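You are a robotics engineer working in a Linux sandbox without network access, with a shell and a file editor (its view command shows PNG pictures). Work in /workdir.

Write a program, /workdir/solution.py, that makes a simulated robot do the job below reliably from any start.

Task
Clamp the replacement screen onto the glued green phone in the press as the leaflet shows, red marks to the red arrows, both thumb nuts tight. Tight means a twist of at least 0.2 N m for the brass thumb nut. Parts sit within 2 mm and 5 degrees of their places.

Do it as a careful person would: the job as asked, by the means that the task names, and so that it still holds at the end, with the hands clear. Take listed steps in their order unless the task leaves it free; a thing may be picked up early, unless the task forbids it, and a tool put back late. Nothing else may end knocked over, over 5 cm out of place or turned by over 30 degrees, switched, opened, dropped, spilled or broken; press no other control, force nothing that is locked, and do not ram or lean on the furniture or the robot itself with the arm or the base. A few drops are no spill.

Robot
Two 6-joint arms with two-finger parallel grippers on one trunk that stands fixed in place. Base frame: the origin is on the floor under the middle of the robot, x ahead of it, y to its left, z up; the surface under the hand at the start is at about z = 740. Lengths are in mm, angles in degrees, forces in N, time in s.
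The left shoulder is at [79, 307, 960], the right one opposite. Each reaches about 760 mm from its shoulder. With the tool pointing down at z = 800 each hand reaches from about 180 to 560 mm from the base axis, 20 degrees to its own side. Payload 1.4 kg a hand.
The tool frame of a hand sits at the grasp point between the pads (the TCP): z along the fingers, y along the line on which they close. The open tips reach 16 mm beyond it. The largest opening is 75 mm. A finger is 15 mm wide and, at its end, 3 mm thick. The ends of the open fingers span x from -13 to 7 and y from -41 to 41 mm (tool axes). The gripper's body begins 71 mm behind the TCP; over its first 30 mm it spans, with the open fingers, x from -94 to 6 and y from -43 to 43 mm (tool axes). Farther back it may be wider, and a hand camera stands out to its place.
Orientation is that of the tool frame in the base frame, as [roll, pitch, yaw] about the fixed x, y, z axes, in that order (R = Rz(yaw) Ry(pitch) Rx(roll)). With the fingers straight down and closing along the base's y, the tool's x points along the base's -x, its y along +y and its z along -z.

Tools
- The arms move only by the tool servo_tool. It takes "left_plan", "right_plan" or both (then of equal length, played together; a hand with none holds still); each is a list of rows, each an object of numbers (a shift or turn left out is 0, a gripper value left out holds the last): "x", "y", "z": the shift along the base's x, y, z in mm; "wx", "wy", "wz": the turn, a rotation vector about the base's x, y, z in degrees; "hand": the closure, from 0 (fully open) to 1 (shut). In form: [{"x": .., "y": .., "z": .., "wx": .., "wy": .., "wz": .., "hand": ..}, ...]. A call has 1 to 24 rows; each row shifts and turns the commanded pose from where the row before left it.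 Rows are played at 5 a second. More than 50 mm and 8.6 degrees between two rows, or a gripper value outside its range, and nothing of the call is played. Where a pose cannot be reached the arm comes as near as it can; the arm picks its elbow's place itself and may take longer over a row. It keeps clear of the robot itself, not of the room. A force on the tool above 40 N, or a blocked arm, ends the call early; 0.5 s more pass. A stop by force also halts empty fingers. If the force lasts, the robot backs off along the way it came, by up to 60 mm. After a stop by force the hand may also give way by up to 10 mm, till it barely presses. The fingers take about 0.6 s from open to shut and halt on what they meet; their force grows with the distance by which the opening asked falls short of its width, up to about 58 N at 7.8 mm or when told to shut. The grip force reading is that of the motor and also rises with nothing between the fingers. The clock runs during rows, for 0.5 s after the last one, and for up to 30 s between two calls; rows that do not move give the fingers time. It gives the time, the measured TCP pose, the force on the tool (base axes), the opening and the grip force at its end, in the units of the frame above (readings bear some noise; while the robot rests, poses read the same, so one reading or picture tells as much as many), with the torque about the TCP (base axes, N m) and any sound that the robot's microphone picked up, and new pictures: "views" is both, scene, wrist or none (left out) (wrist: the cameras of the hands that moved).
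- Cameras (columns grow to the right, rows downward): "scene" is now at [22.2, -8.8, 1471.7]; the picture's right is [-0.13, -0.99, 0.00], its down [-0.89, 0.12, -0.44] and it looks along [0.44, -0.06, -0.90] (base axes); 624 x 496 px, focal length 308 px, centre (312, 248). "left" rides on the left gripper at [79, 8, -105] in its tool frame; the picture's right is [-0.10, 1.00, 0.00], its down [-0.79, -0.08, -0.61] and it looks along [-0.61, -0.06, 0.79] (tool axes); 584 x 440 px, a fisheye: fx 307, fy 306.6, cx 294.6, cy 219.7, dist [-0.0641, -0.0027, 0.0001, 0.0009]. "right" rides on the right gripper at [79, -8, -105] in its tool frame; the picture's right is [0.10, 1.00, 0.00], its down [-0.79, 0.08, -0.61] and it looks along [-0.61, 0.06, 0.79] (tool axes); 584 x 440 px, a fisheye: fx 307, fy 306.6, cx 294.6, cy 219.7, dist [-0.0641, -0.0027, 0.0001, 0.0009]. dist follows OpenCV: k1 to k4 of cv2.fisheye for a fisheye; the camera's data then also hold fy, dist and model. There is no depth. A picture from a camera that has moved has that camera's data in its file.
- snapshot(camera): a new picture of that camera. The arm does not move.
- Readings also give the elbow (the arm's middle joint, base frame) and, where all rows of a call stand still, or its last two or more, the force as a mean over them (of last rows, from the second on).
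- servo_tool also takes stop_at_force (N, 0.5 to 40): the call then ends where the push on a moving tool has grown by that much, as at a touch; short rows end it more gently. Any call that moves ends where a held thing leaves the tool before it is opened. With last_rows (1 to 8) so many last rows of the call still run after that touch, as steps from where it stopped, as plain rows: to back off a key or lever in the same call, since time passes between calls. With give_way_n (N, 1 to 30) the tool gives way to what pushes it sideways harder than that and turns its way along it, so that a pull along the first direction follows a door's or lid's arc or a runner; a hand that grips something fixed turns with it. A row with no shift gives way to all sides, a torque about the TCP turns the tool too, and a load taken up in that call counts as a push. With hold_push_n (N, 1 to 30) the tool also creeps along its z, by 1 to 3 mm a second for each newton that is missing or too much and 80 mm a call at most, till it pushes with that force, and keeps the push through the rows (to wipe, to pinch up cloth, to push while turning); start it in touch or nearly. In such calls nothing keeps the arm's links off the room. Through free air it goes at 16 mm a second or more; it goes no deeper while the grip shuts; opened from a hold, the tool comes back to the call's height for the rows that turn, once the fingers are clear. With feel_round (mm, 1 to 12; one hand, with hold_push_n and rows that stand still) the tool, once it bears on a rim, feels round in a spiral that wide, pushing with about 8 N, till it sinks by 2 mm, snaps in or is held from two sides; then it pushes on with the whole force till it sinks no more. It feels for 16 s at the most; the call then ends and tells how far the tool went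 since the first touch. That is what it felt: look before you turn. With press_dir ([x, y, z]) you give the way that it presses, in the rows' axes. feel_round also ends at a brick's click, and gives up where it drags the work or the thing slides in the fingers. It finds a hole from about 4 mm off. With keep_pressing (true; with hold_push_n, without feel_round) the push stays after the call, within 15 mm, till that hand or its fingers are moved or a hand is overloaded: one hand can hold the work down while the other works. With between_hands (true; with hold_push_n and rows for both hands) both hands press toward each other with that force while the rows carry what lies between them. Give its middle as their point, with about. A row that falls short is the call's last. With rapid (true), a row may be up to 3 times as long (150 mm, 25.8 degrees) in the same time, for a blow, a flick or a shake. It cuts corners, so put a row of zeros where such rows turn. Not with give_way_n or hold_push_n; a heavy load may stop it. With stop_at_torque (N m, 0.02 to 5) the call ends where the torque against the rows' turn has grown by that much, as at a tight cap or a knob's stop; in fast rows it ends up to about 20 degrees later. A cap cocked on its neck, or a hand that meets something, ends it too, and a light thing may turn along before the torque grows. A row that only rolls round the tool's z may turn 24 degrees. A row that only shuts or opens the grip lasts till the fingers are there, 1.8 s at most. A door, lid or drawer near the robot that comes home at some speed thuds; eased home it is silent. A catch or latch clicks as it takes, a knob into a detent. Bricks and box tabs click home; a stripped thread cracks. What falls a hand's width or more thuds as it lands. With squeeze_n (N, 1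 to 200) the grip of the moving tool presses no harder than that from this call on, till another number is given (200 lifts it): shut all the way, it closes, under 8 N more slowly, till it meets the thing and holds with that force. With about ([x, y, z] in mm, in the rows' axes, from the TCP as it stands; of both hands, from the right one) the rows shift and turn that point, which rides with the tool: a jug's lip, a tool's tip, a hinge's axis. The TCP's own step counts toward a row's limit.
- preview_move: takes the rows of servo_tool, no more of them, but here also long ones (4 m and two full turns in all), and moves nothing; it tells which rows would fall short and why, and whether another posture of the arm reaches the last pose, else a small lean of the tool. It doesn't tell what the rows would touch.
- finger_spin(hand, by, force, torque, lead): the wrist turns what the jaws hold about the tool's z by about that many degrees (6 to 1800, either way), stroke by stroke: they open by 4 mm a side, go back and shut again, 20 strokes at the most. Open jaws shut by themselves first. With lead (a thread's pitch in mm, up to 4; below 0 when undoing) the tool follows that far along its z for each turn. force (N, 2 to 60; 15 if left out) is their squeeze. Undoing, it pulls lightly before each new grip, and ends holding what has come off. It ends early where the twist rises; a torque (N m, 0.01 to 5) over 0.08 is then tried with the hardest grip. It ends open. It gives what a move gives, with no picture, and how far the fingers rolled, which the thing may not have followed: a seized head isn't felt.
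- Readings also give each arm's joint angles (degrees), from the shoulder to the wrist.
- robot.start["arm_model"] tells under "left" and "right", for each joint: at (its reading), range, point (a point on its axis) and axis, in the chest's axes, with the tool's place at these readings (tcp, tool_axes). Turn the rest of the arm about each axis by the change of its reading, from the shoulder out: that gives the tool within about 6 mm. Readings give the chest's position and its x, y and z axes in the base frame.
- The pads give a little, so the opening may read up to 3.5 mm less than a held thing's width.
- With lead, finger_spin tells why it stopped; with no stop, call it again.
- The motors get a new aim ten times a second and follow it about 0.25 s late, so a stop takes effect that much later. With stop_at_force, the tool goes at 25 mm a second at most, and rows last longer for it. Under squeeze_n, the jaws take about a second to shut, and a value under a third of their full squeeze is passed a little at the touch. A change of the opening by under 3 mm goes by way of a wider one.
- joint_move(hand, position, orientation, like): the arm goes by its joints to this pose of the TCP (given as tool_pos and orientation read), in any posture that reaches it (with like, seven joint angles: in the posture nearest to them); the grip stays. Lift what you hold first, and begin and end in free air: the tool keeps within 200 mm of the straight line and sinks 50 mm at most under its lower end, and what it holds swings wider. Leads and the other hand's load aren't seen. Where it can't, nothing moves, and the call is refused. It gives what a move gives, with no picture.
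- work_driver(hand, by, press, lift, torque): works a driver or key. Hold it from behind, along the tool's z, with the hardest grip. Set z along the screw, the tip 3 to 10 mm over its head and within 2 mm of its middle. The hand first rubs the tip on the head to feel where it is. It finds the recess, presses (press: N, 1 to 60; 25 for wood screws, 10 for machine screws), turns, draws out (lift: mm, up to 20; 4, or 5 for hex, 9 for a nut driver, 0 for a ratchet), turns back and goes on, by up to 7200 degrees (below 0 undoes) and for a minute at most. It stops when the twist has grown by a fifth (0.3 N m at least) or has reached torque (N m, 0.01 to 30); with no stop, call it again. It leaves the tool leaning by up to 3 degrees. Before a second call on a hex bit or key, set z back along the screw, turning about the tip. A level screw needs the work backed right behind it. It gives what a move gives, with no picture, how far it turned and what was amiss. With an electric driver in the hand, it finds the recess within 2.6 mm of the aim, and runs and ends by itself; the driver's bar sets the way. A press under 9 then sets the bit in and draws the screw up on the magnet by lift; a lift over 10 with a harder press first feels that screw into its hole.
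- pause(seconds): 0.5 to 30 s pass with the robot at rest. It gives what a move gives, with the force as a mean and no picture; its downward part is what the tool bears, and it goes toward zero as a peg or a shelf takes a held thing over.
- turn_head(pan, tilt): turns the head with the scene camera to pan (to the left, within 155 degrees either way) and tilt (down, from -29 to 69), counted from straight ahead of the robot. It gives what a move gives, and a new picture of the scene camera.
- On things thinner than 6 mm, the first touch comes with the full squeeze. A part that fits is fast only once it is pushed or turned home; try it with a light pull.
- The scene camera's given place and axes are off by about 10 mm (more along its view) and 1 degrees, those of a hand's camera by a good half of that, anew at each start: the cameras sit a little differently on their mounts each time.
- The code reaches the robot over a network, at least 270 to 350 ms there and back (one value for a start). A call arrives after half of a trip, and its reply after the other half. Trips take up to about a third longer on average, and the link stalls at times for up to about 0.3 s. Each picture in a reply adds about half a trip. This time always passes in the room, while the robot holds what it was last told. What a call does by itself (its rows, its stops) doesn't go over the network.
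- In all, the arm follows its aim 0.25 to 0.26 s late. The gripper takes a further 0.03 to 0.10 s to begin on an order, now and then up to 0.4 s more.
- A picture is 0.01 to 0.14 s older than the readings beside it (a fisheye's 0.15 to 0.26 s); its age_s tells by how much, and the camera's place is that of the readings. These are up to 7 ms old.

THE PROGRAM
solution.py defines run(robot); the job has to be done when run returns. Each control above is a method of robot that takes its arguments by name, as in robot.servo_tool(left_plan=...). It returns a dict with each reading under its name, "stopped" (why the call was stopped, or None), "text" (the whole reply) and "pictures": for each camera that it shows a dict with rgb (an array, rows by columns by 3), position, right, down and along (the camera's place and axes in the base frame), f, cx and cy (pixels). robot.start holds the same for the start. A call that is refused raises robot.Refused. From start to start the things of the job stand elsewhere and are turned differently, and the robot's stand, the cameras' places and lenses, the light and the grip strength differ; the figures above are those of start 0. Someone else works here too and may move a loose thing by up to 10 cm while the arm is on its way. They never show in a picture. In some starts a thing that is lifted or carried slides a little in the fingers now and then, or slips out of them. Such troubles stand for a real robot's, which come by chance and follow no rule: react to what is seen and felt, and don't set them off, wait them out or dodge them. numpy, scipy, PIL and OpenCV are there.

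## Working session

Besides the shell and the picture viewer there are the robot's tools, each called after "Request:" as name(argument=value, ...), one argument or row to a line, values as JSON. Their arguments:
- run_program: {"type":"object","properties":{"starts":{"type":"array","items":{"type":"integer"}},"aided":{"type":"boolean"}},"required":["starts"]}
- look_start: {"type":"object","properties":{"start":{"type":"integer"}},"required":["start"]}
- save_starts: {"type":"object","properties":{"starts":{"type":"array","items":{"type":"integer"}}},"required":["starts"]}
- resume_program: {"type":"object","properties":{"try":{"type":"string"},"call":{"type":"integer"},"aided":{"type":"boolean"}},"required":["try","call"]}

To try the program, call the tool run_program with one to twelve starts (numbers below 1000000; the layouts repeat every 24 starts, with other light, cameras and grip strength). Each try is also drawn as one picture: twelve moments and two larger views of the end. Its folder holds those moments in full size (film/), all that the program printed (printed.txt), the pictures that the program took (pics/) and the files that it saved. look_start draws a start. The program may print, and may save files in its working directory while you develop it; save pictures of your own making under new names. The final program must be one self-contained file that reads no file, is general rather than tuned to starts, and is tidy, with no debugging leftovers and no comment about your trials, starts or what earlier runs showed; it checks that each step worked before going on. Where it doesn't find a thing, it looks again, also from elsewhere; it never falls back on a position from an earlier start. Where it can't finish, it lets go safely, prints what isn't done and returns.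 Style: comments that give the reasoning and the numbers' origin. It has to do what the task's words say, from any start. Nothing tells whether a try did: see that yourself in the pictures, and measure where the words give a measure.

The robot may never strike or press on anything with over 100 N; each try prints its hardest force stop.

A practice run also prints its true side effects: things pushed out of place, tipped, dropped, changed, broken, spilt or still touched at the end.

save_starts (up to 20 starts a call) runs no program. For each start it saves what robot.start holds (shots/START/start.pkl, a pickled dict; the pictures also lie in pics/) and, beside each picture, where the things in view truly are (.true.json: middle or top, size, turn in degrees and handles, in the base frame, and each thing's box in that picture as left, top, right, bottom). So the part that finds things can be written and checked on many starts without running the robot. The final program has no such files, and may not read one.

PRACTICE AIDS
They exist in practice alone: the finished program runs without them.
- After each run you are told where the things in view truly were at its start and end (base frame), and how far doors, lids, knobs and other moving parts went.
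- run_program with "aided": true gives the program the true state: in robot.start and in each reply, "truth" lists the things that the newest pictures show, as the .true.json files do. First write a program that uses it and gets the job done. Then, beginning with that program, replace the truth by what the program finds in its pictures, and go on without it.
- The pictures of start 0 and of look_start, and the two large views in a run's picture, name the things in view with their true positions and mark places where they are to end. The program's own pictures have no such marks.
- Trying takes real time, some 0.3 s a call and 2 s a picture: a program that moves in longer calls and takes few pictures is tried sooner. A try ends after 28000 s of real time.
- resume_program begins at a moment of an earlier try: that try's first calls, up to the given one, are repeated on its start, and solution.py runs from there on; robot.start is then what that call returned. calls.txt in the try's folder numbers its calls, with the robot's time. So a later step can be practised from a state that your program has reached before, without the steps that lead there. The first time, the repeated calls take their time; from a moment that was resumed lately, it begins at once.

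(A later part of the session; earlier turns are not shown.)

```bash
cd /workdir && ls src && wc -l src/* solution.py && grep -n "def find_things" -A95 src/50_job.py
```

```text
00_doc.py
10_geom.py
20_things.py
30_vision.py
40_arm.py
50_job.py
60_steps.py
70_run.py
    15 src/00_doc.py
   112 src/10_geom.py
   162 src/20_things.py
   173 src/30_vision.py
   313 src/40_arm.py
   430 src/50_job.py
   654 src/60_steps.py
    18 src/70_run.py
  1864 solution.py
  3741 total
86:    def find_things(self, picture):
87-        """Notes the places of the things in a scene picture; gives the first that isn't there."""
88-        camera = picture.camera
89-
90-        def find(shape, middle, height, reach, least):
91-            plane = inv(camera) @ shift(*middle[:2, 3], height)
92-            pattern = self.press_seen_from(camera, True) if shape is PRESS else shape
93-            rough = [picture.search(pattern, plane, reach, (yaw - 5, yaw, yaw + 5), 2.5) for yaw in range(0, 360, 15)]
94-            fine = [picture.search(pattern, seen, (8, 8), range(-3, 4), 1.5, (.97, .985, 1, 1.015, 1.03))
95-                    for _, seen in sorted(rough, key=lambda hit: hit[0])[-6:]]
96-            score, seen = max(fine, key=lambda hit: hit[0])
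97-            if shape in (PAD, PLATE): print('score', shape.name, round(score, 2), (camera @ seen)[:2, 3])  #DEV
98-            # Lying flat these two score over 0.9; propped on a stud, they may show no more than an edge.
99-            if shape in (PAD, PLATE) and score < .7:
100-                streak = picture.streak(inv(camera) @ self.places[PRESS], (220, 130), shape.mix[0])
101-                if streak is not None and apart(camera @ streak, camera @ seen) > 50:
102-                    score, seen = 1, streak
103-            seen[:3, 3] *= (height - camera[2, 3]) / (camera[2, :3] @ seen[:3, 3])
104-            where = level(camera @ seen, height)
105-            if shape not in (PRESS, PHONE, SCREEN) and where[1, 0] > 0:     # both ends are alike
106-                where = where @ turn('z', 180)
107-            if shape is PRESS and self.stack and where[:2, 0] @ middle[:2, 0] < 0:      # its arrows may be hidden
108-                where = where @ turn('z', 180)
109-            if score > least:
110-                self.places[shape] = where
111-            return score > least
112-
113-        # The searches span what the arms can reach, round a point 500 mm ahead of the robot.
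114-        reach = (160, 160) if self.stack else (280, 400)
115-        if not find(PRESS, self.places.get(PRESS, shift(500)), PRESS_TOP, reach, .25):
116-            return PRESS
117-        loose = [shape for shape in PARTS if shape not in self.stack]
118-        for shape in loose:
119-            # A part that is needed later may lie hidden under one that has slipped out of the fingers.
120-            if not find(shape, shift(500), RIB_TOP + shape.height, (280, 600), .25):
121-                if shape is loose[0] or shape not in self.places:
122-                    return shape
123-        for shape in (PHONE, PAD):
124-            board = PARTS[shape].board
125-            if not find(board, self.places.get(board, self.places[shape]), BOARD_TOP, (130, 130), .4):
126-                return board
127-        covers = [shape.at(inv(camera) @ self.places[shape]) for shape in loose]
128-        covers += [NUT.at(inv(camera) @ over(self.stud(arm), self.nut_top(arm))) for arm in self.on_stud]
129-        nuts = []
130-        for score, seen in picture.nut_spots(inv(camera) @ shift(500, 0, TABLE + 13), (320, 600), covers):
131-            # It lies on the highest thing in its line of sight.
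132-            tops = np.array([PRESS_TOP + PLATE_TOP, PRESS_TOP, BOARD_TOP, TABLE]) + NUT_HEIGHT
133-            places = [shift(*on_plane(shift(z=top - 2), camera, camera @ seen), top) for top in tops]
134-            nut = next(nut for nut in places if self.ground(nut) > nut[2, 3] - NUT_HEIGHT - 2)
135-            # A hand reaches about 700 mm from its arm's foot, and this camera errs by up to 60 out there.
136-            away = apart(self.arm_for(nut).foot, nut)
137-            doubts = (away > 700) + sum(apart(nut, place) < 30 for place in self.doubted)
138-            if away < 760 and abs(nut[1, 3]) < 580:
139-                nuts.append((score * .7 ** doubts, nut))
140-        self.nuts = [nut for _, nut in sorted(nuts, key=lambda hit: -hit[0])[:2 - len(self.on_stud)]]
141-        return NUT if len(self.nuts) + len(self.on_stud) < 2 else None
142-
143-    def vantage(self, arm, tool):
144-        """The pose for a first look at a thing, varied with each setback."""
145-        varied = tool @ shift(*[(0, 0, 0), (10, 20, -10), (10, -20, -10), (20, 0, -25)][self.setbacks % 4])
146-        return aloft(varied if arm.reaches(varied, margin=10) else tool)
147-
148-    def look(self, arm):
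149-        """Plays what is queued and takes the hand's picture, once the arm has come to rest."""
150-        if arm.rows:
151-            arm.wait()
152-        self.play()
153-        return self.picture(arm.name)
154-
155-    def see(self, arm, picture, shape, guess, reach=6, stray=FREE, covers=()):
156-        """Fits a thing that lies within `reach` mm of the guess in a hand's picture."""
157-        covers = arm.covers() + [carry(inv(arm.camera), cloud) for cloud in covers]
158-        expected, wide, metal = inv(arm.camera) @ guess, reach > 10, shape in (NUT, NUT_TOP, STUD)
159-        yaws = (0,) if metal else np.arange(-12, 13, 3) if wide else (-3, -1.5, 0, 1.5, 3)
160-        pattern = nut_silhouette(np.eye(4), inv(expected)[:3, 3]) if shape is NUT else shape
161-
162-        def search(*scales, yaws=yaws):
163-            return picture.search(pattern, expected, (reach, reach), yaws, 1.5 if wide else .8, scales, covers)[1]
164-
165-        def fits(starts, passes):
166-            spread = np.diag(np.square(stray))
167-            return [picture.fit(shape, start, expected if stray is GRIPPED else start, spread, covers, reaches)
168-                    for start in starts for reaches in passes]
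169-
170-        def best(starts, passes):
171-            return max(fits(starts, passes), key=lambda fit: fit.hits)
172-
173-        starts = [search(1)]
174-        if wide and stray is FREE:      # it may lie higher, lower or aslant
175-            starts += [search(.92, .96), search(1.04, 1.08, 1.14)]
176-            starts += [starts[0] @ turn(axis, by) for axis in 'xy' for by in (-12, 12)]
177-        fit = best(starts, [(5, 4, 3, 2, 2)] + [(10, 7, 5, 4, 3, 2, 2)] * wide)
178-        lost = wide and stray is FREE and shape in PARTS
179-        if lost and fit.share < .85:        # a lamp's mirror image, or another thing's edge, may have misled the search
180-            fit = best([fit.seen] + [search(1, yaws=[yaw]) for yaw in yaws], [(5, 4, 3, 2, 2)])
181-        if lost and fit.share < .9 and self.by_press(guess):
```

```bash
cd /workdir && grep -n "def reach_out" -B3 -A45 src/*.py | cut -d- -f3- | head -120; grep -n "tilt_for\|reach_out" src/*.py
```

```text
            if arm.reaches(tool):
                return tool

src/50_job.py:328:    def reach_out(self, arm, depth, *places):
        """The least outward tilt with which a hand gets to all these places."""
        for tilt in range(0, 52, 3):
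            if arm.reaches(*[pinch(place, depth, arm.bearing(place), tilt) for place in places], margin=10 - tilt / 12):
                return tilt
        return np.inf

    def tilt_for(self, arm, *places):
        tilt = self.reach_out(arm, NUT_DEPTH, *places)
        if tilt == np.inf:
            self.doubted += places
            raise Trouble(f'what lies at {places[0][:2, 3].round()} is out of reach')
        return tilt

    def room_round(self, nut):
        """How far (mm) from its place a nut may be looked for without the other one being taken for it."""
        return min([45] + [max(apart(nut, other) / 2, 15) for other in self.nuts if apart(nut, other) > 1])

    def find_nut(self, arm, nut, tilt=0, twists=(0, 45, -45, 90, -90)):
        """Brings the open hand over a loose nut, turned by the first of these angles that leaves room
        for the fingers and tilted by at least that much. Gives the nut's pose, so turned, and the tilt."""
        def crowding(twist):
            fingers = [nut @ turn('z', arm.bearing(nut) + twist) @ shift(y=aside) for aside in (-26, 26)]
            return (not arm.reaches(pinch(nut, NUT_DEPTH, arm.bearing(nut) + twist, tilt)),
                    max(nut[2, 3] - NUT_HEAD, *map(self.ground, fingers)))

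        where, twist = nut, min(twists, key=crowding)
        self.doubted.append(nut)
        arm.open_to(45)
        for above, reach in ((60, self.room_round(nut)), (18, 8)):
            tilt = max(tilt, self.tilt_for(arm, where))
            tool = over(pinch(where, NUT_DEPTH, arm.bearing(where) + twist, tilt), above)
            arm.travel(self.vantage(arm, tool)) if reach > 10 else arm.go(tool, .5)
            where = self.see_nut(arm, self.look(arm), level(where, nut[2, 3]), reach)
        self.doubted.pop()
        return where @ turn('z', arm.bearing(where) + twist), tilt

    def pick_nut(self, arm, nut, tilt, depth=NUT_DEPTH):
        """Lifts a loose nut, with the hand tilted as it will have to be where the nut is going."""
        where, tilt = self.find_nut(arm, nut, tilt)
        self.fumbled += 1
        # Tilted fingers touch with their near corner, which has to come abreast of the nut's middle.
        self.grasp(arm, pinch(where @ shift(5 * np.sin(np.radians(tilt))), depth, 0, tilt), NUT, where, 50)
        self.nuts = [other for other in self.nuts if other is not nut]

    def set_down(self, arm, tool):
src/50_job.py:243:        arm.open_to(45).travel(self.vantage(arm, pinch(front, 0, arm.bearing(front), self.tilt_for(arm, front) + 3)))
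src/50_job.py:305:        start, end = (pinch(place, 0, arm.bearing(place), self.tilt_for(arm, *places)) for place in places)
src/50_job.py:328:    def reach_out(self, arm, depth, *places):
src/50_job.py:335:    def tilt_for(self, arm, *places):
src/50_job.py:336:        tilt = self.reach_out(arm, NUT_DEPTH, *places)
src/50_job.py:358:            tilt = max(tilt, self.tilt_for(arm, where))
src/50_job.py:391:        self.pick_nut(arm, nut, self.tilt_for(arm, spot), NUT_HEIGHT - 4 if self.fumbled else NUT_DEPTH)
src/60_steps.py:63:        tilt = self.reach_out(arm, depth, stud, *others) + 3
src/60_steps.py:165:        tilt = self.tilt_for(arm, *[shift(*(place @ rib)[:3, 3]) for place in (where, move @ where)]) + 3
src/60_steps.py:424:        arm.open_to(75).travel(self.vantage(arm, pinch(nut, -60, arm.bearing(nut), self.tilt_for(arm, nut))))
src/60_steps.py:491:        if self.tilt_for(self.arm_for(nut), nut) > 9:
src/60_steps.py:507:            ways = [(self.reach_out(arm, NUT_DEPTH, nut, beyond(arm)), arm, nut) for arm in self.arms for nut in nuts]
src/60_steps.py:517:        self.pick_nut(arm, nut, self.tilt_for(arm, nut, beyond(arm)))
```

```bash
cd /workdir && sed -n 1,85p src/50_job.py && sed -n 181,330p src/50_job.py
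```

```text
# ---------------------------------------------------------------- finding and handling things

# Per part: the board it waits on and how far up that board (mm); its top over the press's when in
# place; how far it slides down brackets or studs; how far the fingertips reach down its side; the
# height over its place at which it is let go, which keeps the fingertips off the part below
# and nearly 4 mm over the glue; the squeeze (N).
Part = namedtuple('Part', 'board row top guide depth gap squeeze')
PARTS = {PHONE: Part(GREY_BOARD, -46, 7, 4, 5.5, .5, 30),
         SCREEN: Part(GREY_BOARD, 50, 7.5, 0, 5.5, 8.7, 20),
         PAD: Part(BLACK_BOARD, -4, 13, 0, 4.6, 1, 20),
         PLATE: Part(BLACK_BOARD, 84, PLATE_TOP, STUD_TOP - 13, 6.3, 6, 40)}
NUT_DEPTH = NUT_HEAD - 1                # of the fingertips, down a nut's knurled head
NUT_SLIDE = 9.0                         # of a nut down its stud, before the thread takes
NUT_LEAD = 1.0                          # of the M6 thread, per turn
FREE = (10, 10, 10, 4, 4, 4)            # how far (mm, degrees) a fit may stray when nothing is known,
LYING = (10, 10, .3, .4, .4, 4)         # when the thing's plane is known,
LOOSE_NUT = (10, 10, 1.5, .4, .4, 4)    # for a nut far from where the arm has learned its posture,
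UPRIGHT = (10, 10, .1, .1, .1, .1)      # for a stud,
GRIPPED = (6, .15, 6, 3, 8, 3)          # and when it sits between the pads


class Bench(Body):
    """Knows where things are, and picks them up and sets them down."""

    def __init__(self, robot):
        super().__init__(robot)
        self.places = {}                # the last known pose of the press, the boards and the parts
        self.nuts = []                  # the poses of the nuts that lie loose
        self.stack = {}                 # the parts in the press, with their poses in its frame
        self.on_stud = {}               # per arm whose stud has its nut: the degrees that it has been turned
        self.homes = {}                 # where the press or a board stood, from `origin`, before it was drawn near
        self.fumbled = 0                # how many nuts have been taken up and not set down as planned
        self.doubted = []               # places where a nut has been looked for in vain
        self.misses = 0                 # how often in a row the fingers have failed to get hold
        self.setbacks = 0               # after each, first looks are taken from another place

    # Where the robot stands among these places: each survey shifts them all by the scene camera's error.
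    origin = property(lambda self: (self.left.anchor + self.right.anchor) / 2)

    def park(self, *arms):
        """Beside the boards, where the scene camera sees past the arms."""
        for arm in arms:
            spot = arm.anchor @ shift(250, 470 * arm.side, 880)
            arm.rise().go(pinch(spot, 0, arm.bearing(spot))).wait()

    def make_room(self, arm):
        """Parks the other arm, and starts both from fresh aims."""
        self.park(self.other(arm))
        self.play()
        self.retake_aims()

    def stud(self, arm):
        """The top of the stud on an arm's side."""
        studs = [self.places[PRESS] @ shift(x, 0, STUD_TOP) for x in (-STUD_X, STUD_X)]
        return shift(*max(studs, key=lambda stud: stud[1, 3] * arm.side)[:3, 3])

    def nut_top(self, arm):
        """How far the nut on an arm's stud stands over that stud."""
        return max(-NUT_SLIDE - self.on_stud[arm] / 360 * NUT_LEAD, PLATE_TOP - STUD_TOP) + NUT_HEIGHT

    def other(self, arm):
        return self.left if arm is self.right else self.right

    def arm_for(self, place):
        return min(self.arms, key=lambda arm: apart(arm.foot, place))

    def ground(self, place):
        """The height of the table, or of what covers it there."""
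        tops = [(shape, self.places[shape]) for shape in (GREY_BOARD, BLACK_BOARD, PRESS)]
        tops += [(shape, self.places[PRESS] @ seat) for shape, seat in self.stack.items()]
        return max([top[2, 3] for shape, top in tops if outside(hull_of(shape.at(top)), place) < 4], default=TABLE)

    def by_press(self, place):
        """Whether a part that lies there may touch the press: the longest is 175 mm long."""
        return outside(hull_of(PRESS.at(self.places[PRESS])), place) < 90

    def survey(self):
        """Finds all that lies loose with the scene camera, from other head poses if need be."""
        for pan, tilt in np.roll([(0, 58), (-12, 54), (12, 62)], -self.setbacks, 0).tolist():
            picture = Picture(self.take(self.robot.turn_head(pan=pan, tilt=tilt))['pictures']['scene'])
            missing = self.find_things(picture)
            if not missing:
                return
        raise Trouble(f'the {missing.name} is nowhere to be seen')

        if lost and fit.share < .9 and self.by_press(guess):
            steep = best(self.propped_up(arm, picture, shape, guess), [(7, 5, 4, 3, 2, 2)])
            starts = [steep.seen @ shift(y=y) @ turn('x', roll) for y in (0, -2, 2) for roll in (0, -6, 6)]
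            steep = best(starts, [(3, 2, 2)])
            fit = steep if steep.hits > 1.05 * fit.hits else fit
        if shape in (PAD, PLATE):       # the two edges of the near wall look alike, and may have been mixed up
            fit = max(fits([fit.seen @ shift(x) for x in (0, -2, 2)], [(2, 2, 2)]), key=lambda fit: fit.share)
        self.note(arm, picture, shape, guess, fit, 0)  #DEV
        # Metal shows poorly, and the plate, in its place or fallen, hides much of the press.
        least = .35 if shape.name == PRESS.name and fit.hits > 60 else .4 if metal or PLATE in self.stack else .55
        if fit.share < least or fit.hits < min(.15 * len(shape.points), 20):
            raise Trouble(f'the {shape.name} is not where it was expected')
        return fit

    def propped_up(self, arm, picture, shape, guess):
        """The likeliest poses, in the camera's frame, of a part that leans on a stud or on the press."""
        hits = []
        for pitch, roll in itertools.product(range(-40, 41, 20), range(-60, 61, 20)):
            lie = level(guess, 0) @ turn('y', pitch) @ turn('x', roll)
            plane = inv(arm.camera) @ over(lie, TABLE - shape.at(lie)[:, 2].min())
            if inv(plane)[2, 3] > 20:       # else its face is turned away
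                hits.append(picture.search(shape, plane, (55, 55), range(-36, 37, 6), 2.5, (1, 1.08), arm.covers()))
        return [seen for _, seen in sorted(hits, key=lambda hit: hit[0])[-8:]]

    def press_seen_from(self, camera, with_plate):
        """The press, less the edges that the parts in it hide. The plate hides most, so it stands in for them."""
        if not self.stack:
            return PRESS
        eye = (inv(self.places[PRESS]) @ camera)[:3, 3]
        areas = [hull_of(shadow(shape.at(seat), eye)) for shape, seat in self.stack.items()]
        samples = PRESS.samples[[all(outside(area, shift(*spot)) > 1.2 for area in areas)
                                 for spot in shadow(PRESS.points, eye)]]
        if with_plate and PLATE in self.stack:
            samples = np.r_[samples, np.c_[carry(self.stack[PLATE], PLATE.points), PLATE.samples[:, 3:]]]
        return Shape(PRESS.name, PRESS.rim, PRESS.height, samples)

    def see_press(self, arm, picture, reach=6, with_plate=True):
        """Gives the press's pose. An arm's own idea of a place is off by up to 15 mm, so it is tied to it."""
        press = self.places[PRESS]
        covers = [arm.load.at(arm.tool @ arm.held)] if arm.load else []
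        covers += [NUT.at(over(self.stud(side), self.nut_top(side))) for side in self.on_stud if reach <= 10]
        fit = self.see(arm, picture, self.press_seen_from(arm.camera, with_plate), press, reach, covers=covers)
        if reach <= 10 or PLATE not in self.stack:
            arm.learn(PRESS, fit, PRESS_TOP)
        seen = arm.camera @ fit.seen
        arm.anchor = shift(*-on_plane(shift(*press[:3, 3]), arm.camera, seen)) @ arm.anchor
        self.places[PRESS] = flat(*press[:3, 3], yaw_of(seen))
        return self.see_press(arm, picture) if reach > 10 and self.stack else arm.camera @ fit.seen

    def see_part(self, arm, picture, shape, guess, reach):
        """The pose of a loose part. One that lies flat on its ribs also tells the arm its posture."""
        fit = self.see(arm, picture, shape, guess, reach)
        where = arm.camera @ fit.seen
        if abs(where[2, 3] - shape.height - RIB_TOP) < 4 and tilt_of(where) < 3 and self.ground(where) == BOARD_TOP:
            arm.learn(shape, fit, RIB_TOP + shape.height)
            return level(arm.camera @ fit.seen)
        return level(where) if tilt_of(where) < 2 else where

    def see_board(self, board):
        """The scene camera leaves a board's place unsure by 2 cm, so a hand goes over its front to look."""
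        arm, front = self.arm_for(self.places[board]), shift(*carry(self.places[board], (0, -40, 0)))
        self.park(self.other(arm))
        arm.open_to(45).travel(self.vantage(arm, pinch(front, 0, arm.bearing(front), self.tilt_for(arm, front) + 3)))
        fit = self.see(arm, self.look(arm), board, self.places[board], 35, LYING)
        self.places[board] = level(arm.camera @ fit.seen, BOARD_TOP)
        return self.places[board]

    def see_nut(self, arm, picture, guess, reach, shape=NUT):
        guess = flat(*guess[:3, 3], direction(arm.camera, guess))
        fit = self.see(arm, picture, shape, guess, reach, LOOSE_NUT if shape is NUT else LYING)
        return shift(*(arm.camera @ fit.seen)[:3, 3])

    def see_load(self, arm, picture, reach=6):
        """Measures how the held thing sits in the fingers."""
        guess = arm.tool @ shift(y=-arm.held[1, 3]) @ arm.held
        # A nut is too small to show its distance.
        shape, stray = (NUT_TOP, LYING) if arm.load is NUT else (arm.load, GRIPPED)
        arm.held = arm.mount @ self.see(arm, picture, shape, guess, reach, stray).seen

    def come_down(self, arm, tool):
        """Lowers the open hand to a pose and eases its aim there. Tells whether it has got that far."""
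        for attempt in range(4):
            if attempt:
                arm.go(over(tool, 10))
            if not self.settle(arm.go(tool, .15).wait(), tool, 2, .9, 12):
                return False
            arm.slacken().wait()
            self.play()
            print('eased', (arm.tool - tool)[:3, 3])  #DEV
            if -2 < (arm.tool - tool)[2, 3] < 1.4:      # a stretched arm may jump by 4 mm as it is eased
                break
        return True

    def grasp(self, arm, tool, shape, where, squeeze):
        """Closes the fingers on a thing, from just above it, and lifts it."""
        opening = arm.opening
        self.misses += 1
        for _ in range(5):
            blocked = not self.come_down(arm, tool)
            if blocked:     # a finger that has landed on something beside it may slide off as it closes in
                self.settle(arm.open_to(shape.width + 2, 3), tool, 2, .9, 3)
                arm.slacken()
            # Just far enough for the full squeeze: should one finger miss, the other can't sweep the thing away.
            arm.open_to(shape.width - 8, 3)
            self.play(squeeze_n=squeeze)
            width = arm.opening
            print('shut', shape.name, arm.opening, (inv(where) @ arm.tips)[:3, 3], 'blocked' * blocked)  #DEV
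            if arm.grips(shape.width):
                self.misses = 0
                arm.load, arm.held, arm.taken_at = shape, inv(arm.tool) @ where, arm.tool
                arm.open_to(0).rise()
                return
            if width < shape.width:     # opened down there, the fingers would drag what they rest on
                arm.go(over(tool, 14), .3)
            if blocked or shape is not SCREEN:
                break
            # The thin screen is easily passed over, or the wider phone under it is caught instead.
            hold = inv(where) @ over(tool, np.sign(width - shape.width))
            where = self.see_part(arm, self.look(arm.open_to(opening, 3).go(over(tool, 14), .3)), shape, where, 10)
            tool = where @ hold
        raise Trouble(f'the fingers shut to {width:.0f} mm, not on the {shape.name}')

    def poke(self, arm, *places):
        """Sets the shut fingertips at one place, for a push to another. Gives the tool's pose there."""
        start, end = (pinch(place, 0, arm.bearing(place), self.tilt_for(arm, *places)) for place in places)
        self.settle(arm.open_to(0).travel(start).wait(), start, 3, 1.5)
        return end

    def let_go(self, arm):
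        arm.slacken().open_to(arm.opening + 25, 3).rise()
        arm.load = None

    def depth_on(self, shape, where, lean):
        """How far the middle between the fingertips goes down a part, so that a raised finger too gets hold."""
        depth = PARTS[shape].depth
        if self.ground(where) > PRESS_TOP:      # they have to stay over the phone, which is wider than these
            depth = {SCREEN: 2.7, PAD: 3.5}.get(shape, depth)
        return depth + max(0, shape.width / 2 * abs(np.tan(np.radians(lean))) - .7)

    def grip_on(self, arm, shape, where, tilt):
        """A tool pose across a part's middle, camera to the arm's own side; None if out of reach."""
        options = itertools.product((0, 3, -3, 6, -6, 9, -9, 12, -12), (0, 1.5, -1.5, 3, -3))
        for twist, lean in sorted(options, key=lambda option: abs(option[0]) + 3 * abs(option[1])):
            tool = pinch(where, self.depth_on(shape, where, lean), 90 - 90 * arm.side + twist, tilt, lean)
            if arm.reaches(tool):
                return tool

    def reach_out(self, arm, depth, *places):
        """The least outward tilt with which a hand gets to all these places."""
        for tilt in range(0, 52, 3):
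```

```bash
cd /workdir && sed -n 372,430p src/50_job.py && sed -n 405,654p src/60_steps.py && cat src/70_run.py
```

```text
    def set_down(self, arm, tool):
        """Lays the held thing on the table, a board or its ribs."""
        self.settle(arm.travel(over(tool, 12)).go(over(tool, .5), .1).wait(), over(tool, .5), 3, 1.5, 3)
        self.let_go(arm)
        self.play()

    def shelve_nut(self, nut):
        """Moves a nut to the free front of a board, well away from the press. Gives its new pose."""
        boards = [self.places[board] for board in [BLACK_BOARD] + [GREY_BOARD] * (SCREEN in self.stack)]
        board = min(boards, key=lambda board: apart(self.arm_for(board).foot, nut))
        arm, others = self.arm_for(board), [other for other in self.nuts if other is not nut]
        spots = [shift(*carry(board, (x, -78, NUT_HEIGHT))) for x in (-65, 0, 65)]
        spot = max(spots, key=lambda spot: (all(apart(spot, other) > 50 for other in others),
                                            apart(spot, self.places[PRESS])))
        if apart(nut, spot) < 15:
            return nut
        self.make_room(arm)
        # This deep the fingers also get hold of the head of a nut that lies hub up.
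        self.pick_nut(arm, nut, self.tilt_for(arm, spot), NUT_HEIGHT - 4 if self.fumbled else NUT_DEPTH)
        self.set_down(arm, self.holding_nut_at(arm, spot))
        self.fumbled -= 1
        self.nuts.append(spot)
        return spot

    def holding_nut_at(self, arm, place):
        """The tool pose that brings the held nut to a place and points away from the arm's foot."""
        return place @ turn('z', arm.bearing(place) - yaw_of(inv(arm.held)) - 180) @ inv(arm.held)

    def clear_way(self, *clouds):
        """Takes the loose nuts out of the area that these point clouds span."""
        for nut in list(self.nuts):
            if self.ground(nut) == TABLE and outside(hull_of(*clouds), nut) < NUT_RADIUS + 12:
                self.shelve_nut(nut)

    def drag(self, arms, move, opening=45):
        """Shifts what these hands grip or push, and leaves it with that opening. Gives the shift that was made."""
        starts, way = {arm: arm.tool for arm in arms}, move[:2, 3]
        asked = made = np.zeros(2)
        # A hand that trails far, or has to push with twice what the loaded press takes, has met something.
        while (way - made) @ way > 3 * np.linalg.norm(way) and np.linalg.norm(asked - made) < 55:
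            asked = asked + (way - made) * min(.6, 9 / np.linalg.norm(way - made))
            for arm in arms:
                aim = arm.solve(shift(*asked) @ starts[arm])[0]
                aim[3:5] += (arm.aim - arm.joints)[3:5]     # the wrist yields by 5 mm a newton, which is made up for
                arm.aim_at(np.clip(aim, -JOINT_LIMITS, JOINT_LIMITS), 1)
            self.play()
            made = np.mean([(arm.tool - starts[arm])[:2, 3] for arm in arms], 0)
            print('drag', way, asked, made, [arm.force for arm in arms], [round((arm.tool - starts[arm])[2, 3]) for arm in arms])  #DEV
            if max(np.linalg.norm(arm.force[:2]) for arm in arms) > 22:
                break
        for arm in arms:        # unloaded first, or the hands would jump when they open
            arm.slacken().wait()
        self.play()
        made = np.mean([(arm.tool - starts[arm])[:2, 3] for arm in arms], 0)
        for arm in arms:
            arm.slacken().open_to(opening, 3).rise()
        self.play()
        return shift(*made)
            if self.pick_part(arm, shape, grip):
                self.place_part(arm, shape)
                if not self.inspect(arm, shape):
                    raise Trouble(f'the {shape.name} has not settled in its place')
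                return
            where, move = self.places[shape], self.pull_for(shape, max(tilt, 12))
            if apart(where, self.ribs_of(shape)) > 25 or tilt_of(where) > 3 or not move[:2, 3].any():
                self.put_back(arm, shape)
            else:
                self.clear_way(board.at(self.places[board]), board.at(move @ self.places[board]))
                self.slide_board(board, move)
        raise Trouble(f'the {shape.name} lies out of reach')

    # -------- the nuts

    def tip_nut_over(self, nut):
        """Tells whether a nut stood on its rim; if so, the shut fingers have tipped it onto its hub."""
        arm = self.arm_for(nut)
        self.park(self.other(arm))
        arm.open_to(75).travel(self.vantage(arm, pinch(nut, -60, arm.bearing(nut), self.tilt_for(arm, nut))))
        picture, plane = self.look(arm), inv(arm.camera) @ nut

        def search(lie):
            pattern = nut_silhouette(lie, inv(plane)[:3, 3])
            return picture.search(pattern, plane, [self.room_round(nut)] * 2, (0,), 1, covers=arm.covers())

        on_rim = shift(-NUT_HEAD / 2, 0, NUT_RADIUS - NUT_HEIGHT) @ turn('y', -90)      # its hub points along x
        hits = [(*search(turn('z', yaw) @ on_rim), yaw) for yaw in range(0, 360, 10)]
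        score, seen, yaw = max(hits, key=lambda hit: hit[0])
        print('rim', picture.n, score, search(np.eye(4))[0], yaw)  #DEV
        if score < max(search(np.eye(4))[0] + .1, .5):
            return False
        end = self.poke(arm, *[shift(*carry(arm.camera @ seen @ turn('z', yaw), (x, 0, 5))) for x in (-24, 10)])
        arm.go(end, .08).rise()
        self.play()
        return True

    def hub_is_up(self, nut):
        """Mirroring brass hides the hub from the camera, so the fingers feel how wide the nut's top is."""
        arm = self.arm_for(nut)
        where, tilt = self.find_nut(arm, over(nut, NUT_HEAD - NUT_HEIGHT))
        for depth in np.arange(-5, 10, 2.5):       # from well above, as heights are some mm off
            tool = pinch(level(where, nut[2, 3]), depth, 0, tilt)
            self.settle(arm.go(tool, .15).wait(), tool, 2, 1)
            self.shut(15, arm)
            width = arm.opening
            print('felt', depth, width)  #DEV
            arm.open_to(45, 3)
            if width > HUB_RADIUS:
                return width < HUB_RADIUS + NUT_RADIUS
        raise Trouble('the fingers have missed a nut')

    def turn_nut_over(self, nut):
        """Rolls a nut onto its rim and, with a new grip, onto its hub. The hand can tilt by 47 degrees
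        one way and 36 the other before it meets the board; the nut falls the rest of each quarter turn."""
        arm = self.arm_for(nut)
        where, _ = self.find_nut(arm, over(nut, NUT_HEAD - NUT_HEIGHT), twists=(-90 * arm.side,))
        heights = NUT_HEAD / 2, NUT_RADIUS, NUT_HEIGHT - NUT_HEAD / 2       # of the head's middle, in turn

        def tool(height, tilt):     # the tool tilts about that middle
            return level(where, BOARD_TOP + height) @ turn('y', 47 - tilt) @ pinch(shift(3), 2.5, 0, 47)

        def roll(height, first, last):
            for tilt in np.linspace(first, last, 15):
                arm.go(tool(height, tilt))

        roll(22, 0, 47)
        for before, after in zip(heights, heights[1:]):
            self.settle(arm.go(tool(before, 47), .1).wait(), tool(before, 47), 2, 1)
            self.shut(50, arm)
            if not arm.grips(NUT.width):
                raise Trouble('the fingers have missed a nut')
            arm.go(tool(22, 47), .15)
            roll(22, 47, -36)
            self.settle(arm.go(tool(after + 2, -36), .08).wait(), tool(after + 2, -36), 4, 2.5, 1)
            print('rolled', arm.opening, arm.force)  #DEV
            arm.slacken().open_to(45, 3)
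            # The fingers stay round a nut that stands on its rim, so that it can't roll off.
            roll(after + 3, -36, 47 if after == NUT_RADIUS else 0)
        arm.rise()
        self.play()

    def right_nut(self, nut):
        """A nut that has fallen may lie any way up. Gives its pose, once it is known to be upright."""
        if self.tip_nut_over(nut):
            raise Trouble('a nut had to be tipped off its rim')
        if self.tilt_for(self.arm_for(nut), nut) > 9:
            nut = self.shelve_nut(nut)
        if self.hub_is_up(nut):
            self.turn_nut_over(self.shelve_nut(nut))
            raise Trouble('a nut had to be turned over')
        return nut

    def put_nut_on(self, side):
        """Sets a loose nut on the stud on one arm's side."""
        self.draw_press_near()
        stud = self.stud(side)

        def beyond(arm):        # feeling for the stud takes some reach to spare
            return shift(*carry(stud @ turn('z', arm.bearing(stud)), (10, 0, 0)))

        def easiest(nuts):
            ways = [(self.reach_out(arm, NUT_DEPTH, nut, beyond(arm)), arm, nut) for arm in self.arms for nut in nuts]
            return min(ways, key=lambda way: (way[0], way[1] is not side, apart(way[2], stud)))

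        nut = easiest(self.nuts)[2]
        if self.fumbled:
            nut = self.right_nut(nut)
        if easiest([nut])[0] > 25:
            nut = self.shelve_nut(nut)
        arm = easiest([nut])[1]
        self.park(self.other(arm))
        self.pick_nut(arm, nut, self.tilt_for(arm, nut, beyond(arm)))
        self.slip_nut_on(arm, side)
        picture = self.look(arm)
        self.see_press(arm, picture, 20)
        self.see_nut(arm, picture, over(self.stud(side), NUT_HEIGHT - NUT_SLIDE), 4, NUT_TOP)
        self.on_stud[side] = 0
        self.fumbled -= 1

    def see_stud(self, arm, picture, side):
        """Ties an arm to the place where it sees a stud stand out of the plate."""
        hole = over(self.stud(side), PLATE_TOP - STUD_TOP)
        edge = hole @ turn('z', direction(arm.camera, hole) - 90) @ shift(y=-4)
        seen = arm.camera @ self.see(arm, picture, STUD, edge @ turn('x', 90), 8, UPRIGHT).seen
        arm.anchor = shift(*-edge[:2, :2] @ on_plane(edge, arm.camera, seen)) @ arm.anchor

    def brass_hides_stud(self, arm, picture, side):
        """Whether all of a stud's upper end is behind a nut. In that mix brass gives over 55, steel nearly 0."""
        stud = self.stud(side) @ turn('z', direction(arm.camera, self.stud(side)))
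        spots = carry(inv(arm.camera) @ stud, [[(0, y, -z) for z in range(2, 8)] for y in range(-4, 5)])
        return mixed(picture.sample(picture.rgb, picture.pixels(spots)), BRASS).mean(1).min() > 30

    def slip_nut_on(self, arm, side):
        """One camera can't tell a higher nut from a farther one, so the last 3 mm are felt for."""
        def tool(above):
            return self.holding_nut_at(arm, over(self.stud(side), NUT_HEIGHT + above))

        def sunk():
            return (tool(0) - arm.tool)[2, 3]

        def rests_at(depth):        # what the nut rests on tells how high it sits in the fingers
            nut, top = arm.tool @ arm.held, PRESS_TOP + STUD_TOP + NUT_HEIGHT - depth
            arm.held = inv(arm.tool) @ pose((*on_plane(shift(z=top), arm.camera, nut), top), nut[:3, :3])

        def look():
            picture = self.look(arm)
            self.see_load(arm, picture, 8)
            return picture

        # Under a push the soft wrist lets the nut slide outward, so it is set on a little short.
        for aside, short in itertools.product((0, 0, 1, -1), (1.2, .5, 2.5)):
            arm.travel(tool(20))
            self.see_press(arm, look(), 25)
            arm.go(tool(14), .2)
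            self.see_stud(arm, look(), side)
            offset = carry(turn('z', arm.bearing(self.stud(side))), (-short, aside, 0))
            self.settle(arm, shift(*offset) @ tool(5), .6, 2)
            self.bear_down(arm)
            print('rest', sunk(), (arm.tool @ arm.held - self.stud(side))[:2, 3], arm.force)  #DEV
            if sunk() < 4:      # on the stud's tip
                rests_at(0)
            if sunk() < 6:
                self.bear_down(arm, feel_round=12)
            hidden = self.brass_hides_stud(arm, look(), side)
            # It also sinks if its hub slides down beside the stud, but then it is over 9 mm aside.
            beside = on_plane(over(self.stud(side), NUT_HEIGHT - NUT_SLIDE), arm.camera, arm.tool @ arm.held)
            print('hop', sunk(), beside, arm.force, hidden)  #DEV
            if 6 < sunk() < 13.5 and hidden and np.linalg.norm(beside) < 5.5:
                self.let_go(arm)
            elif sunk() > (12 if hidden else 8):        # on the plate
                rests_at(STUD_TOP - PLATE_TOP)
            arm.rise()
            self.play()
            self.retake_aims()
            if not arm.load:
                return
        raise Trouble('a nut would not go onto its stud')

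    def on_nut(self, arm, yaw):
        """The upright tool pose on the nut of an arm's stud, turned that far from the wrist's middle."""
        return pinch(self.stud(arm), NUT_DEPTH - self.nut_top(arm), arm.bearing(self.stud(arm)) + yaw)

    def go_to_nut(self, arm):
        """Brings the open hand round the nut on its stud, turned back for a stroke."""
        self.park(self.other(arm))
        self.play()
        nut = over(self.stud(arm), self.nut_top(arm))
        arm.open_to(45).travel(aloft(self.on_nut(arm, 90 - 25 * (self.setbacks % 3))))
        arm.anchor = shift(*(nut - self.see_nut(arm, self.look(arm), nut, 25, NUT_TOP))[:2, 3]) @ arm.anchor
        arm.travel(self.on_nut(arm, 90))

    def swing(self, arm, end, step):
        """Turns the tool about the stud. The wrist's roll axis is 44 mm off the fingers, so all joints move."""
        start = wrap(yaw_of(arm.true_tool(arm.goal)) - yaw_of(self.on_nut(arm, 0)))
        for yaw in np.linspace(start, end, int(abs(end - start) / step) + 2)[1:]:
            arm.go(self.on_nut(arm, yaw), 3)
        arm.wait()
        self.play(rapid=True)

    def grip_nut(self, arm, squeeze):
        self.swing(arm, 90, 23)
        self.settle(arm, self.on_nut(arm, 90), 2.5, 2.5, 3)
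        self.shut(squeeze, arm)
        if not arm.grips(NUT.width):
            raise Trouble('the fingers have missed a nut on its stud')

    def spin_nut(self, arm, turns):
        """Runs a free nut down, half a turn at a time, till it has made so many in all."""
        if self.on_stud[arm] < 360 * turns:
            self.go_to_nut(arm)
        while self.on_stud[arm] < 360 * turns:
            self.grip_nut(arm, 20)
            self.swing(arm, -90, 15.5)
            print('spin', arm.name, arm.torque[2], round((arm.aim - arm.joints)[5], 1), arm.force, arm.opening)  #DEV
            self.friction[arm].append(arm.torque[2])
            self.on_stud[arm] += 180
            arm.slacken().open_to(45, 2)

    def tighten_nut(self, arm, most):
        """Turns a nut on by so many degrees at most. Gives those it took to be tight, else infinity."""
        self.go_to_nut(arm)
        self.grip_nut(arm, 200)
        turned = twist = 0
        while turned < most and twist < TIGHT:
            # On the plate the twist grows by about 0.01 N m a degree.
            turned = min(most, turned + (6 if turned < 12 or twist > TIGHT / 2 else 12))
            self.swing(arm, 90 - turned, 7)
            twist = arm.torque[2] - np.median(self.friction[arm])
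            print(' %d:%.2f/%.1f' % (turned, twist, (arm.aim - arm.joints)[5]), end='')  #DEV
        self.on_stud[arm] += turned
        print(' turns %.2f' % (self.on_stud[arm] / 360), arm.name, arm.force, arm.opening)  #DEV
        arm.slacken().open_to(45, 2)
        return turned if twist >= TIGHT else np.inf

    def clamp(self):
        """The nuts meet the plate after about six turns. They come down by turns, in ever smaller
        steps: one that is far ahead tips the plate, and under such leverage the nuts creep loose."""
        self.draw_press_near()
        for arm, turns in ((self.left, 4.5), (self.right, 5), (self.left, 5.5), (self.right, 5.5)):
            self.spin_nut(arm, turns)
        took = {arm: np.inf for arm in self.arms}
        for arm in [self.right, self.left] * 10:
            if took[arm] == np.inf or took[self.other(arm)] < np.inf:       # a tight nut waits for the other
                took[arm] = self.tighten_nut(arm, max(90, 5.9 * 360 - self.on_stud[arm]))
            # Done only when both, after a while on their own, prove to be tight still.
            if max(took.values()) <= 24:        # the pads may slip by one flat of the knurl
                self.clamped = True
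                return
        raise Trouble('the nuts do not stay tight')


def run(robot):
    """Works till the job is done, or gives up with the hands clear after 25 setbacks."""
    job = Job(robot)
    while job.setbacks < 25:
        try:
            job.work()
            print('The screen is clamped onto the phone and both nuts are tight.')
            return
        except (Trouble, robot.Refused) as trouble:
            print(f'Looking again, since {trouble}.')
            job.setbacks += 1
    try:
        job.free_hands()
    except (Trouble, robot.Refused) as trouble:
        print(f'The hands may not be clear, since {trouble}.')
    print(f"Not done: {'; '.join(job.undone())}.")
```

```bash
cd /workdir && sed -n 1,175p src/40_arm.py; ls runs | tail -15; cat dev/build.sh; cat dev/v.sh
```

```text
# ---------------------------------------------------------------- the arms
# Joints in this program's order: azimuth, shoulder, elbow, wrist pitch, wrist swing, roll.
# Link lengths and ranges are those of robot.start['arm_model'], the ranges less a margin.

UPPER_ARM, FOREARM, WRIST, HAND = 264.0, np.array([-60, 0, 245]), 74.0, np.array([44, 0, 166.3])
JOINT_LIMITS = np.array([140, 115, 165, 86.5, 80, 117])
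FINGERTIP = np.array([1, 0, 15.4])      # middle of the flat tips, 11 mm long, in the tool frame
CLEAR = PRESS_TOP + STUD_TOP + 26       # a nut just set on stands 7 mm over its stud; the arm sags by 10
# Friction lets each joint trail its aim by about this much (degrees), going up and going down.
LAGS = np.array([(.2, .7, .3, .28, .38, .35), (-.2, -1.05, -.25, -.3, -.38, -.35)])
SCATTER = .12                           # degrees by which a joint that slips stops short or beyond
FOLD = np.array([0, -.49, 1, -.51, 0, 0])       # the bend of the elbow that moves the tool least


def pinch(place, depth, yaw, tilt=0.0, lean=0.0):
    """The tool pose in which the fingertips' lowest corner is `depth` under a pose's origin. With no
    yaw the camera is on its -x side; tilt lowers the camera; lean raises one finger over the other."""
    middle = place @ shift(z=5.5 * np.sin(np.radians(abs(tilt))) - depth)
    return middle @ turn('z', yaw) @ turn('x', lean) @ turn('y', 180 - tilt) @ shift(*-FINGERTIP)


def over(tool, height):
    return shift(z=height) @ tool


def aloft(tool):
    """A tool pose, raised so that the fingers and what they hold clear the studs."""
    return over(tool, max(0, CLEAR - carry(tool, FINGERTIP)[2]))


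def clears_table(tool):
    """Whether a slanted hand's camera, knuckles and body stay over the boards and the press's base."""
    corners = [(x, side * y, z) for x, y, z in ((100, 25, -95), (0, 63, -67), (-94, 50, -66)) for side in (-1, 1)]
    return carry(tool, corners)[:, 2].min() > PRESS_TOP + 10


class Arm:
    """One arm. `joints` are the motors' readings; `offsets` is what the pictures say must be added
    to them to get the true posture; `anchor` shifts the result so that both arms and the scene camera
    agree on where the press is. Moves are queued as rows; Body.play sends them."""

    def __init__(self, name, start):
        self.name, self.side = name, 1 if name == 'left' else -1
        self.root, self.anchor = shift(60, 300 * self.side, start['chest position'][2]), np.eye(4)
        self.rows, self.droop = [], 0.0
        # The shape in the fingers, its pose in the tool frame, and the tool's pose as it was taken.
        self.load = self.held = self.taken_at = None
        # Six joint offsets (degrees) and x, y and yaw of the thing last watched, with their covariance.
        self.belief, self.doubt, self.watched = np.zeros(9), np.diag([1, 1, 2, 4, 4, 4, 1, 1, 1.]), None
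        self.aim = self.joints = self.last_learned = self.posture(start)
        self.read(start)
        self.mount = inv(self.tool) @ Picture(start['pictures'][name]).camera

    offsets = property(lambda self: self.belief[:6])
    lags = property(lambda self: LAGS + (0, self.droop, 0, 0, 0, 0))
    foot = property(lambda self: self.anchor @ self.root)
    tool = property(lambda self: self.true_tool(self.joints))
    tips = property(lambda self: self.tool @ shift(*FINGERTIP))
    camera = property(lambda self: self.tool @ self.mount)

    def posture(self, reply):
        a = reply[self.name + '_joint angles']
        q = np.array([-self.side * a[0], a[1], a[3], a[4], self.side * (90 - a[5]), -self.side * a[6]])
        # The angles come in tenths of a degree, nearly 1 mm at the tool; its place is read finer.
        rest = reply[self.name + '_tool_pos'] - self.tool_at(q)[:3, 3]
        return q + np.linalg.pinv(self.levers(q)) @ rest

    def read(self, reply):
        q = self.posture(reply)
        # The readings scatter by up to 0.8 mm at the tool, which on a stretched arm is a degree of
        # FOLD. Within that, the elbow is taken to be where its aim and its friction leave it.
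        likely, most = np.clip(self.joints, *self.aim - self.lags), .8 / np.linalg.norm(self.levers(q) @ FOLD)
        self.joints = self.goal = q + .8 * np.clip((likely - q)[2], -most, most) * FOLD
        self.opening = reply[self.name + '_gripper_width']
        self.force, self.torque = np.array(reply[self.name + '_force']), np.array(reply[self.name + '_torque'])

    def note_droop(self):
        """In free air the shoulder trails by one of its two lags; the weight that it bears shifts both."""
        excess = min((self.aim - self.joints - self.lags)[:, 1], key=abs)
        self.droop = np.clip(self.droop + .6 * excess, -.7, .7)

    def tool_at(self, q):
        return (self.root @ turn('z', q[0]) @ shift(20) @ turn('y', q[1]) @ shift(z=UPPER_ARM)
                @ turn('y', q[2]) @ shift(*FOREARM) @ turn('y', q[3]) @ shift(z=WRIST)
                @ turn('x', q[4]) @ turn('z', q[5]) @ shift(*HAND))

    def levers(self, q):
        """How far each joint shifts the tool, in mm a degree."""
        return slopes_of(lambda q: self.tool_at(q)[:3, 3], q)

    def lowered(self, q, by):
        """The posture in which the shoulder alone has lowered the tool by so many mm."""
        return q - (0, by / self.levers(q)[2, 1], 0, 0, 0, 0)

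    def true_tool(self, q):
        return self.anchor @ self.tool_at(q + self.offsets)

    def solve(self, tool):
        """The readings at which the tool truly has this pose, and the arm's length to spare (mm)."""
        hand = inv(self.foot) @ tool @ shift(*-HAND)
        azimuth = np.degrees(np.arctan2(hand[1, 3], hand[0, 3]))
        hand = shift(-20) @ turn('z', -azimuth) @ hand
        pitch, swing = np.degrees([np.arctan2(hand[0, 2], hand[2, 2]) % (2 * np.pi), np.arcsin(-hand[1, 2])])
        roll = yaw_of(turn('x', -swing) @ turn('y', -pitch) @ hand)
        out, _, up = hand[:3, 3] - turn('y', pitch)[:3, 2] * WRIST
        span, forearm = np.hypot(out, up), np.linalg.norm(FOREARM)
        # The elbow is never quite straightened: what is too far is only pointed at.
        bend = np.arccos(np.clip((span ** 2 - UPPER_ARM ** 2 - forearm ** 2) / (2 * UPPER_ARM * forearm), -1, .988))
        shoulder = np.degrees(np.arctan2(out, up) - np.arctan2(np.sin(bend), UPPER_ARM / forearm + np.cos(bend)))
        elbow = np.degrees(bend - np.arctan2(FOREARM[0], FOREARM[2]))
        q = np.array([azimuth, shoulder, elbow, pitch - shoulder - elbow, swing, roll])
        return q - self.offsets, UPPER_ARM + forearm - span

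    def reaches(self, *tools, margin=4):
        """Whether the hand gets to all these poses and over them, with so many mm of arm to spare."""
        postures = map(self.solve, [*tools, *map(aloft, tools)])
        return all(spare > margin and (np.abs(q) < JOINT_LIMITS).all() for q, spare in postures)

    def bearing(self, place):
        return direction(self.foot, place)

    def go(self, tool, pace=1.0):
        """Queues a move by the joints. pace: the share of the longest row that is allowed."""
        goal, spare = self.solve(tool)
        if spare < -15 or (np.abs(goal) > JOINT_LIMITS + 6).any():
            raise Trouble(f'the {self.name} hand cannot reach {tool[:3, 3].round()}')
        return self.go_joints(np.clip(goal, -JOINT_LIMITS, JOINT_LIMITS), pace)

    def rise(self):
        """Straight up, gently at first."""
        tool = self.true_tool(self.goal)
        if carry(tool, FINGERTIP)[2] < CLEAR - 14:
            self.go(over(tool, 12), .2)
        return self.go(aloft(tool))

    def travel(self, tool):
        """Up, across and down to a pose; with a load at half pace, so that it is never flung."""
        self.rise().go(aloft(tool), .5 if self.load else .99)
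        return self.go(tool, .3) if carry(tool, FINGERTIP)[2] < CLEAR else self

    def go_joints(self, goal, pace=1.0):
        # Each joint is aimed beyond its goal by its lag. In small moves one that has stuck with
        # more than that keeps some of the excess, and one that is to stay keeps what it has.
        gap, lag, (up, down) = goal - self.goal, self.aim - self.goal, self.lags
        if np.abs(gap).max() > 3:
            lag = np.clip(lag, down, up)
        lag = np.select([gap > .02, gap < -.02],
                        [np.clip(lag, up, up + LAGS[0]), np.clip(lag, down + LAGS[1], down)], lag)
        self.goal = goal
        return self.aim_at(np.clip(goal + lag, -JOINT_LIMITS - .8, JOINT_LIMITS + .8), pace)

    def aim_at(self, aim, pace):
        for count in itertools.count(1):
            ahead = np.linspace(1, 0, count + 1) ** (1 if pace >= 1 else 1.7)   # slow moves ease out
            tools = [self.tool_at(aim + share * (self.aim - aim)) for share in ahead]
            # The robot takes shifts in tenths of a mm; between rounded places that error doesn't add up.
            steps = np.array([np.r_[(b.round(1) - a.round(1))[:3, 3], to_step(b @ inv(a))[3:]]
                              for a, b in zip(tools, tools[1:])])
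            if (np.linalg.norm(steps.reshape(-1, 2, 3), axis=2) < np.array([49, 8.5]) * pace).all():
                break
        self.rows += [dict(zip(('x', 'y', 'z', 'wx', 'wy', 'wz'), step.tolist())) for step in steps]
        self.aim = aim
        return self

    def slacken(self):
        """Takes back what the aim lies beyond the arm's place; else any jolt makes it slip there."""
        return self.aim_at(self.joints + self.lags.mean(0), .3)

    def sink(self, by):
        """Lowers the tool by the shoulder alone. The other joints are eased, so that friction holds them."""
        goal = self.lowered(self.joints, by)
        self.goal, aim = goal, np.where(goal == self.joints, (self.aim + goal) / 2, goal + self.lags[0])
        return self.aim_at(aim, .07)

    def wait(self, rows=1):
071_start81
071_start89
072_start118
073_start143
073_start144
073_start145
073_start146
073_start147
073_start148
073_start149
073_start150
073_start151
073_start152
073_start153
073_start154
#!/bin/bash
# build.sh [state.pkl] : dev build
cd /workdir
(for f in src/[1-8]*.py; do cat $f; echo; done; cat dev/dbg.py; [ -n "$1" ] && python dev/mkstate.py $1; cat dev/${2:-e20}.py) > solution.py
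python -m py_compile solution.py && python -m pyflakes solution.py 2>/dev/null | head
#!/bin/bash
# v.sh run from to [extra filter]
sed -n "/$2/,/$3/p" /workdir/runs/$1/log.txt | grep -v "TRUTH \(lay\|put\|ori\|sur\|ins\|free\|set\)\|^Look\|== \(free\|surv\)\|${4:-NOTHING}" | sed 's/  */ /g; s/score 0.00 //; s/; nut.*//; s/ off \[.*//; s/, <function[^>]*>//; s/; the commanded pose[^|]*//' | cut -c1-${W:-170}
```

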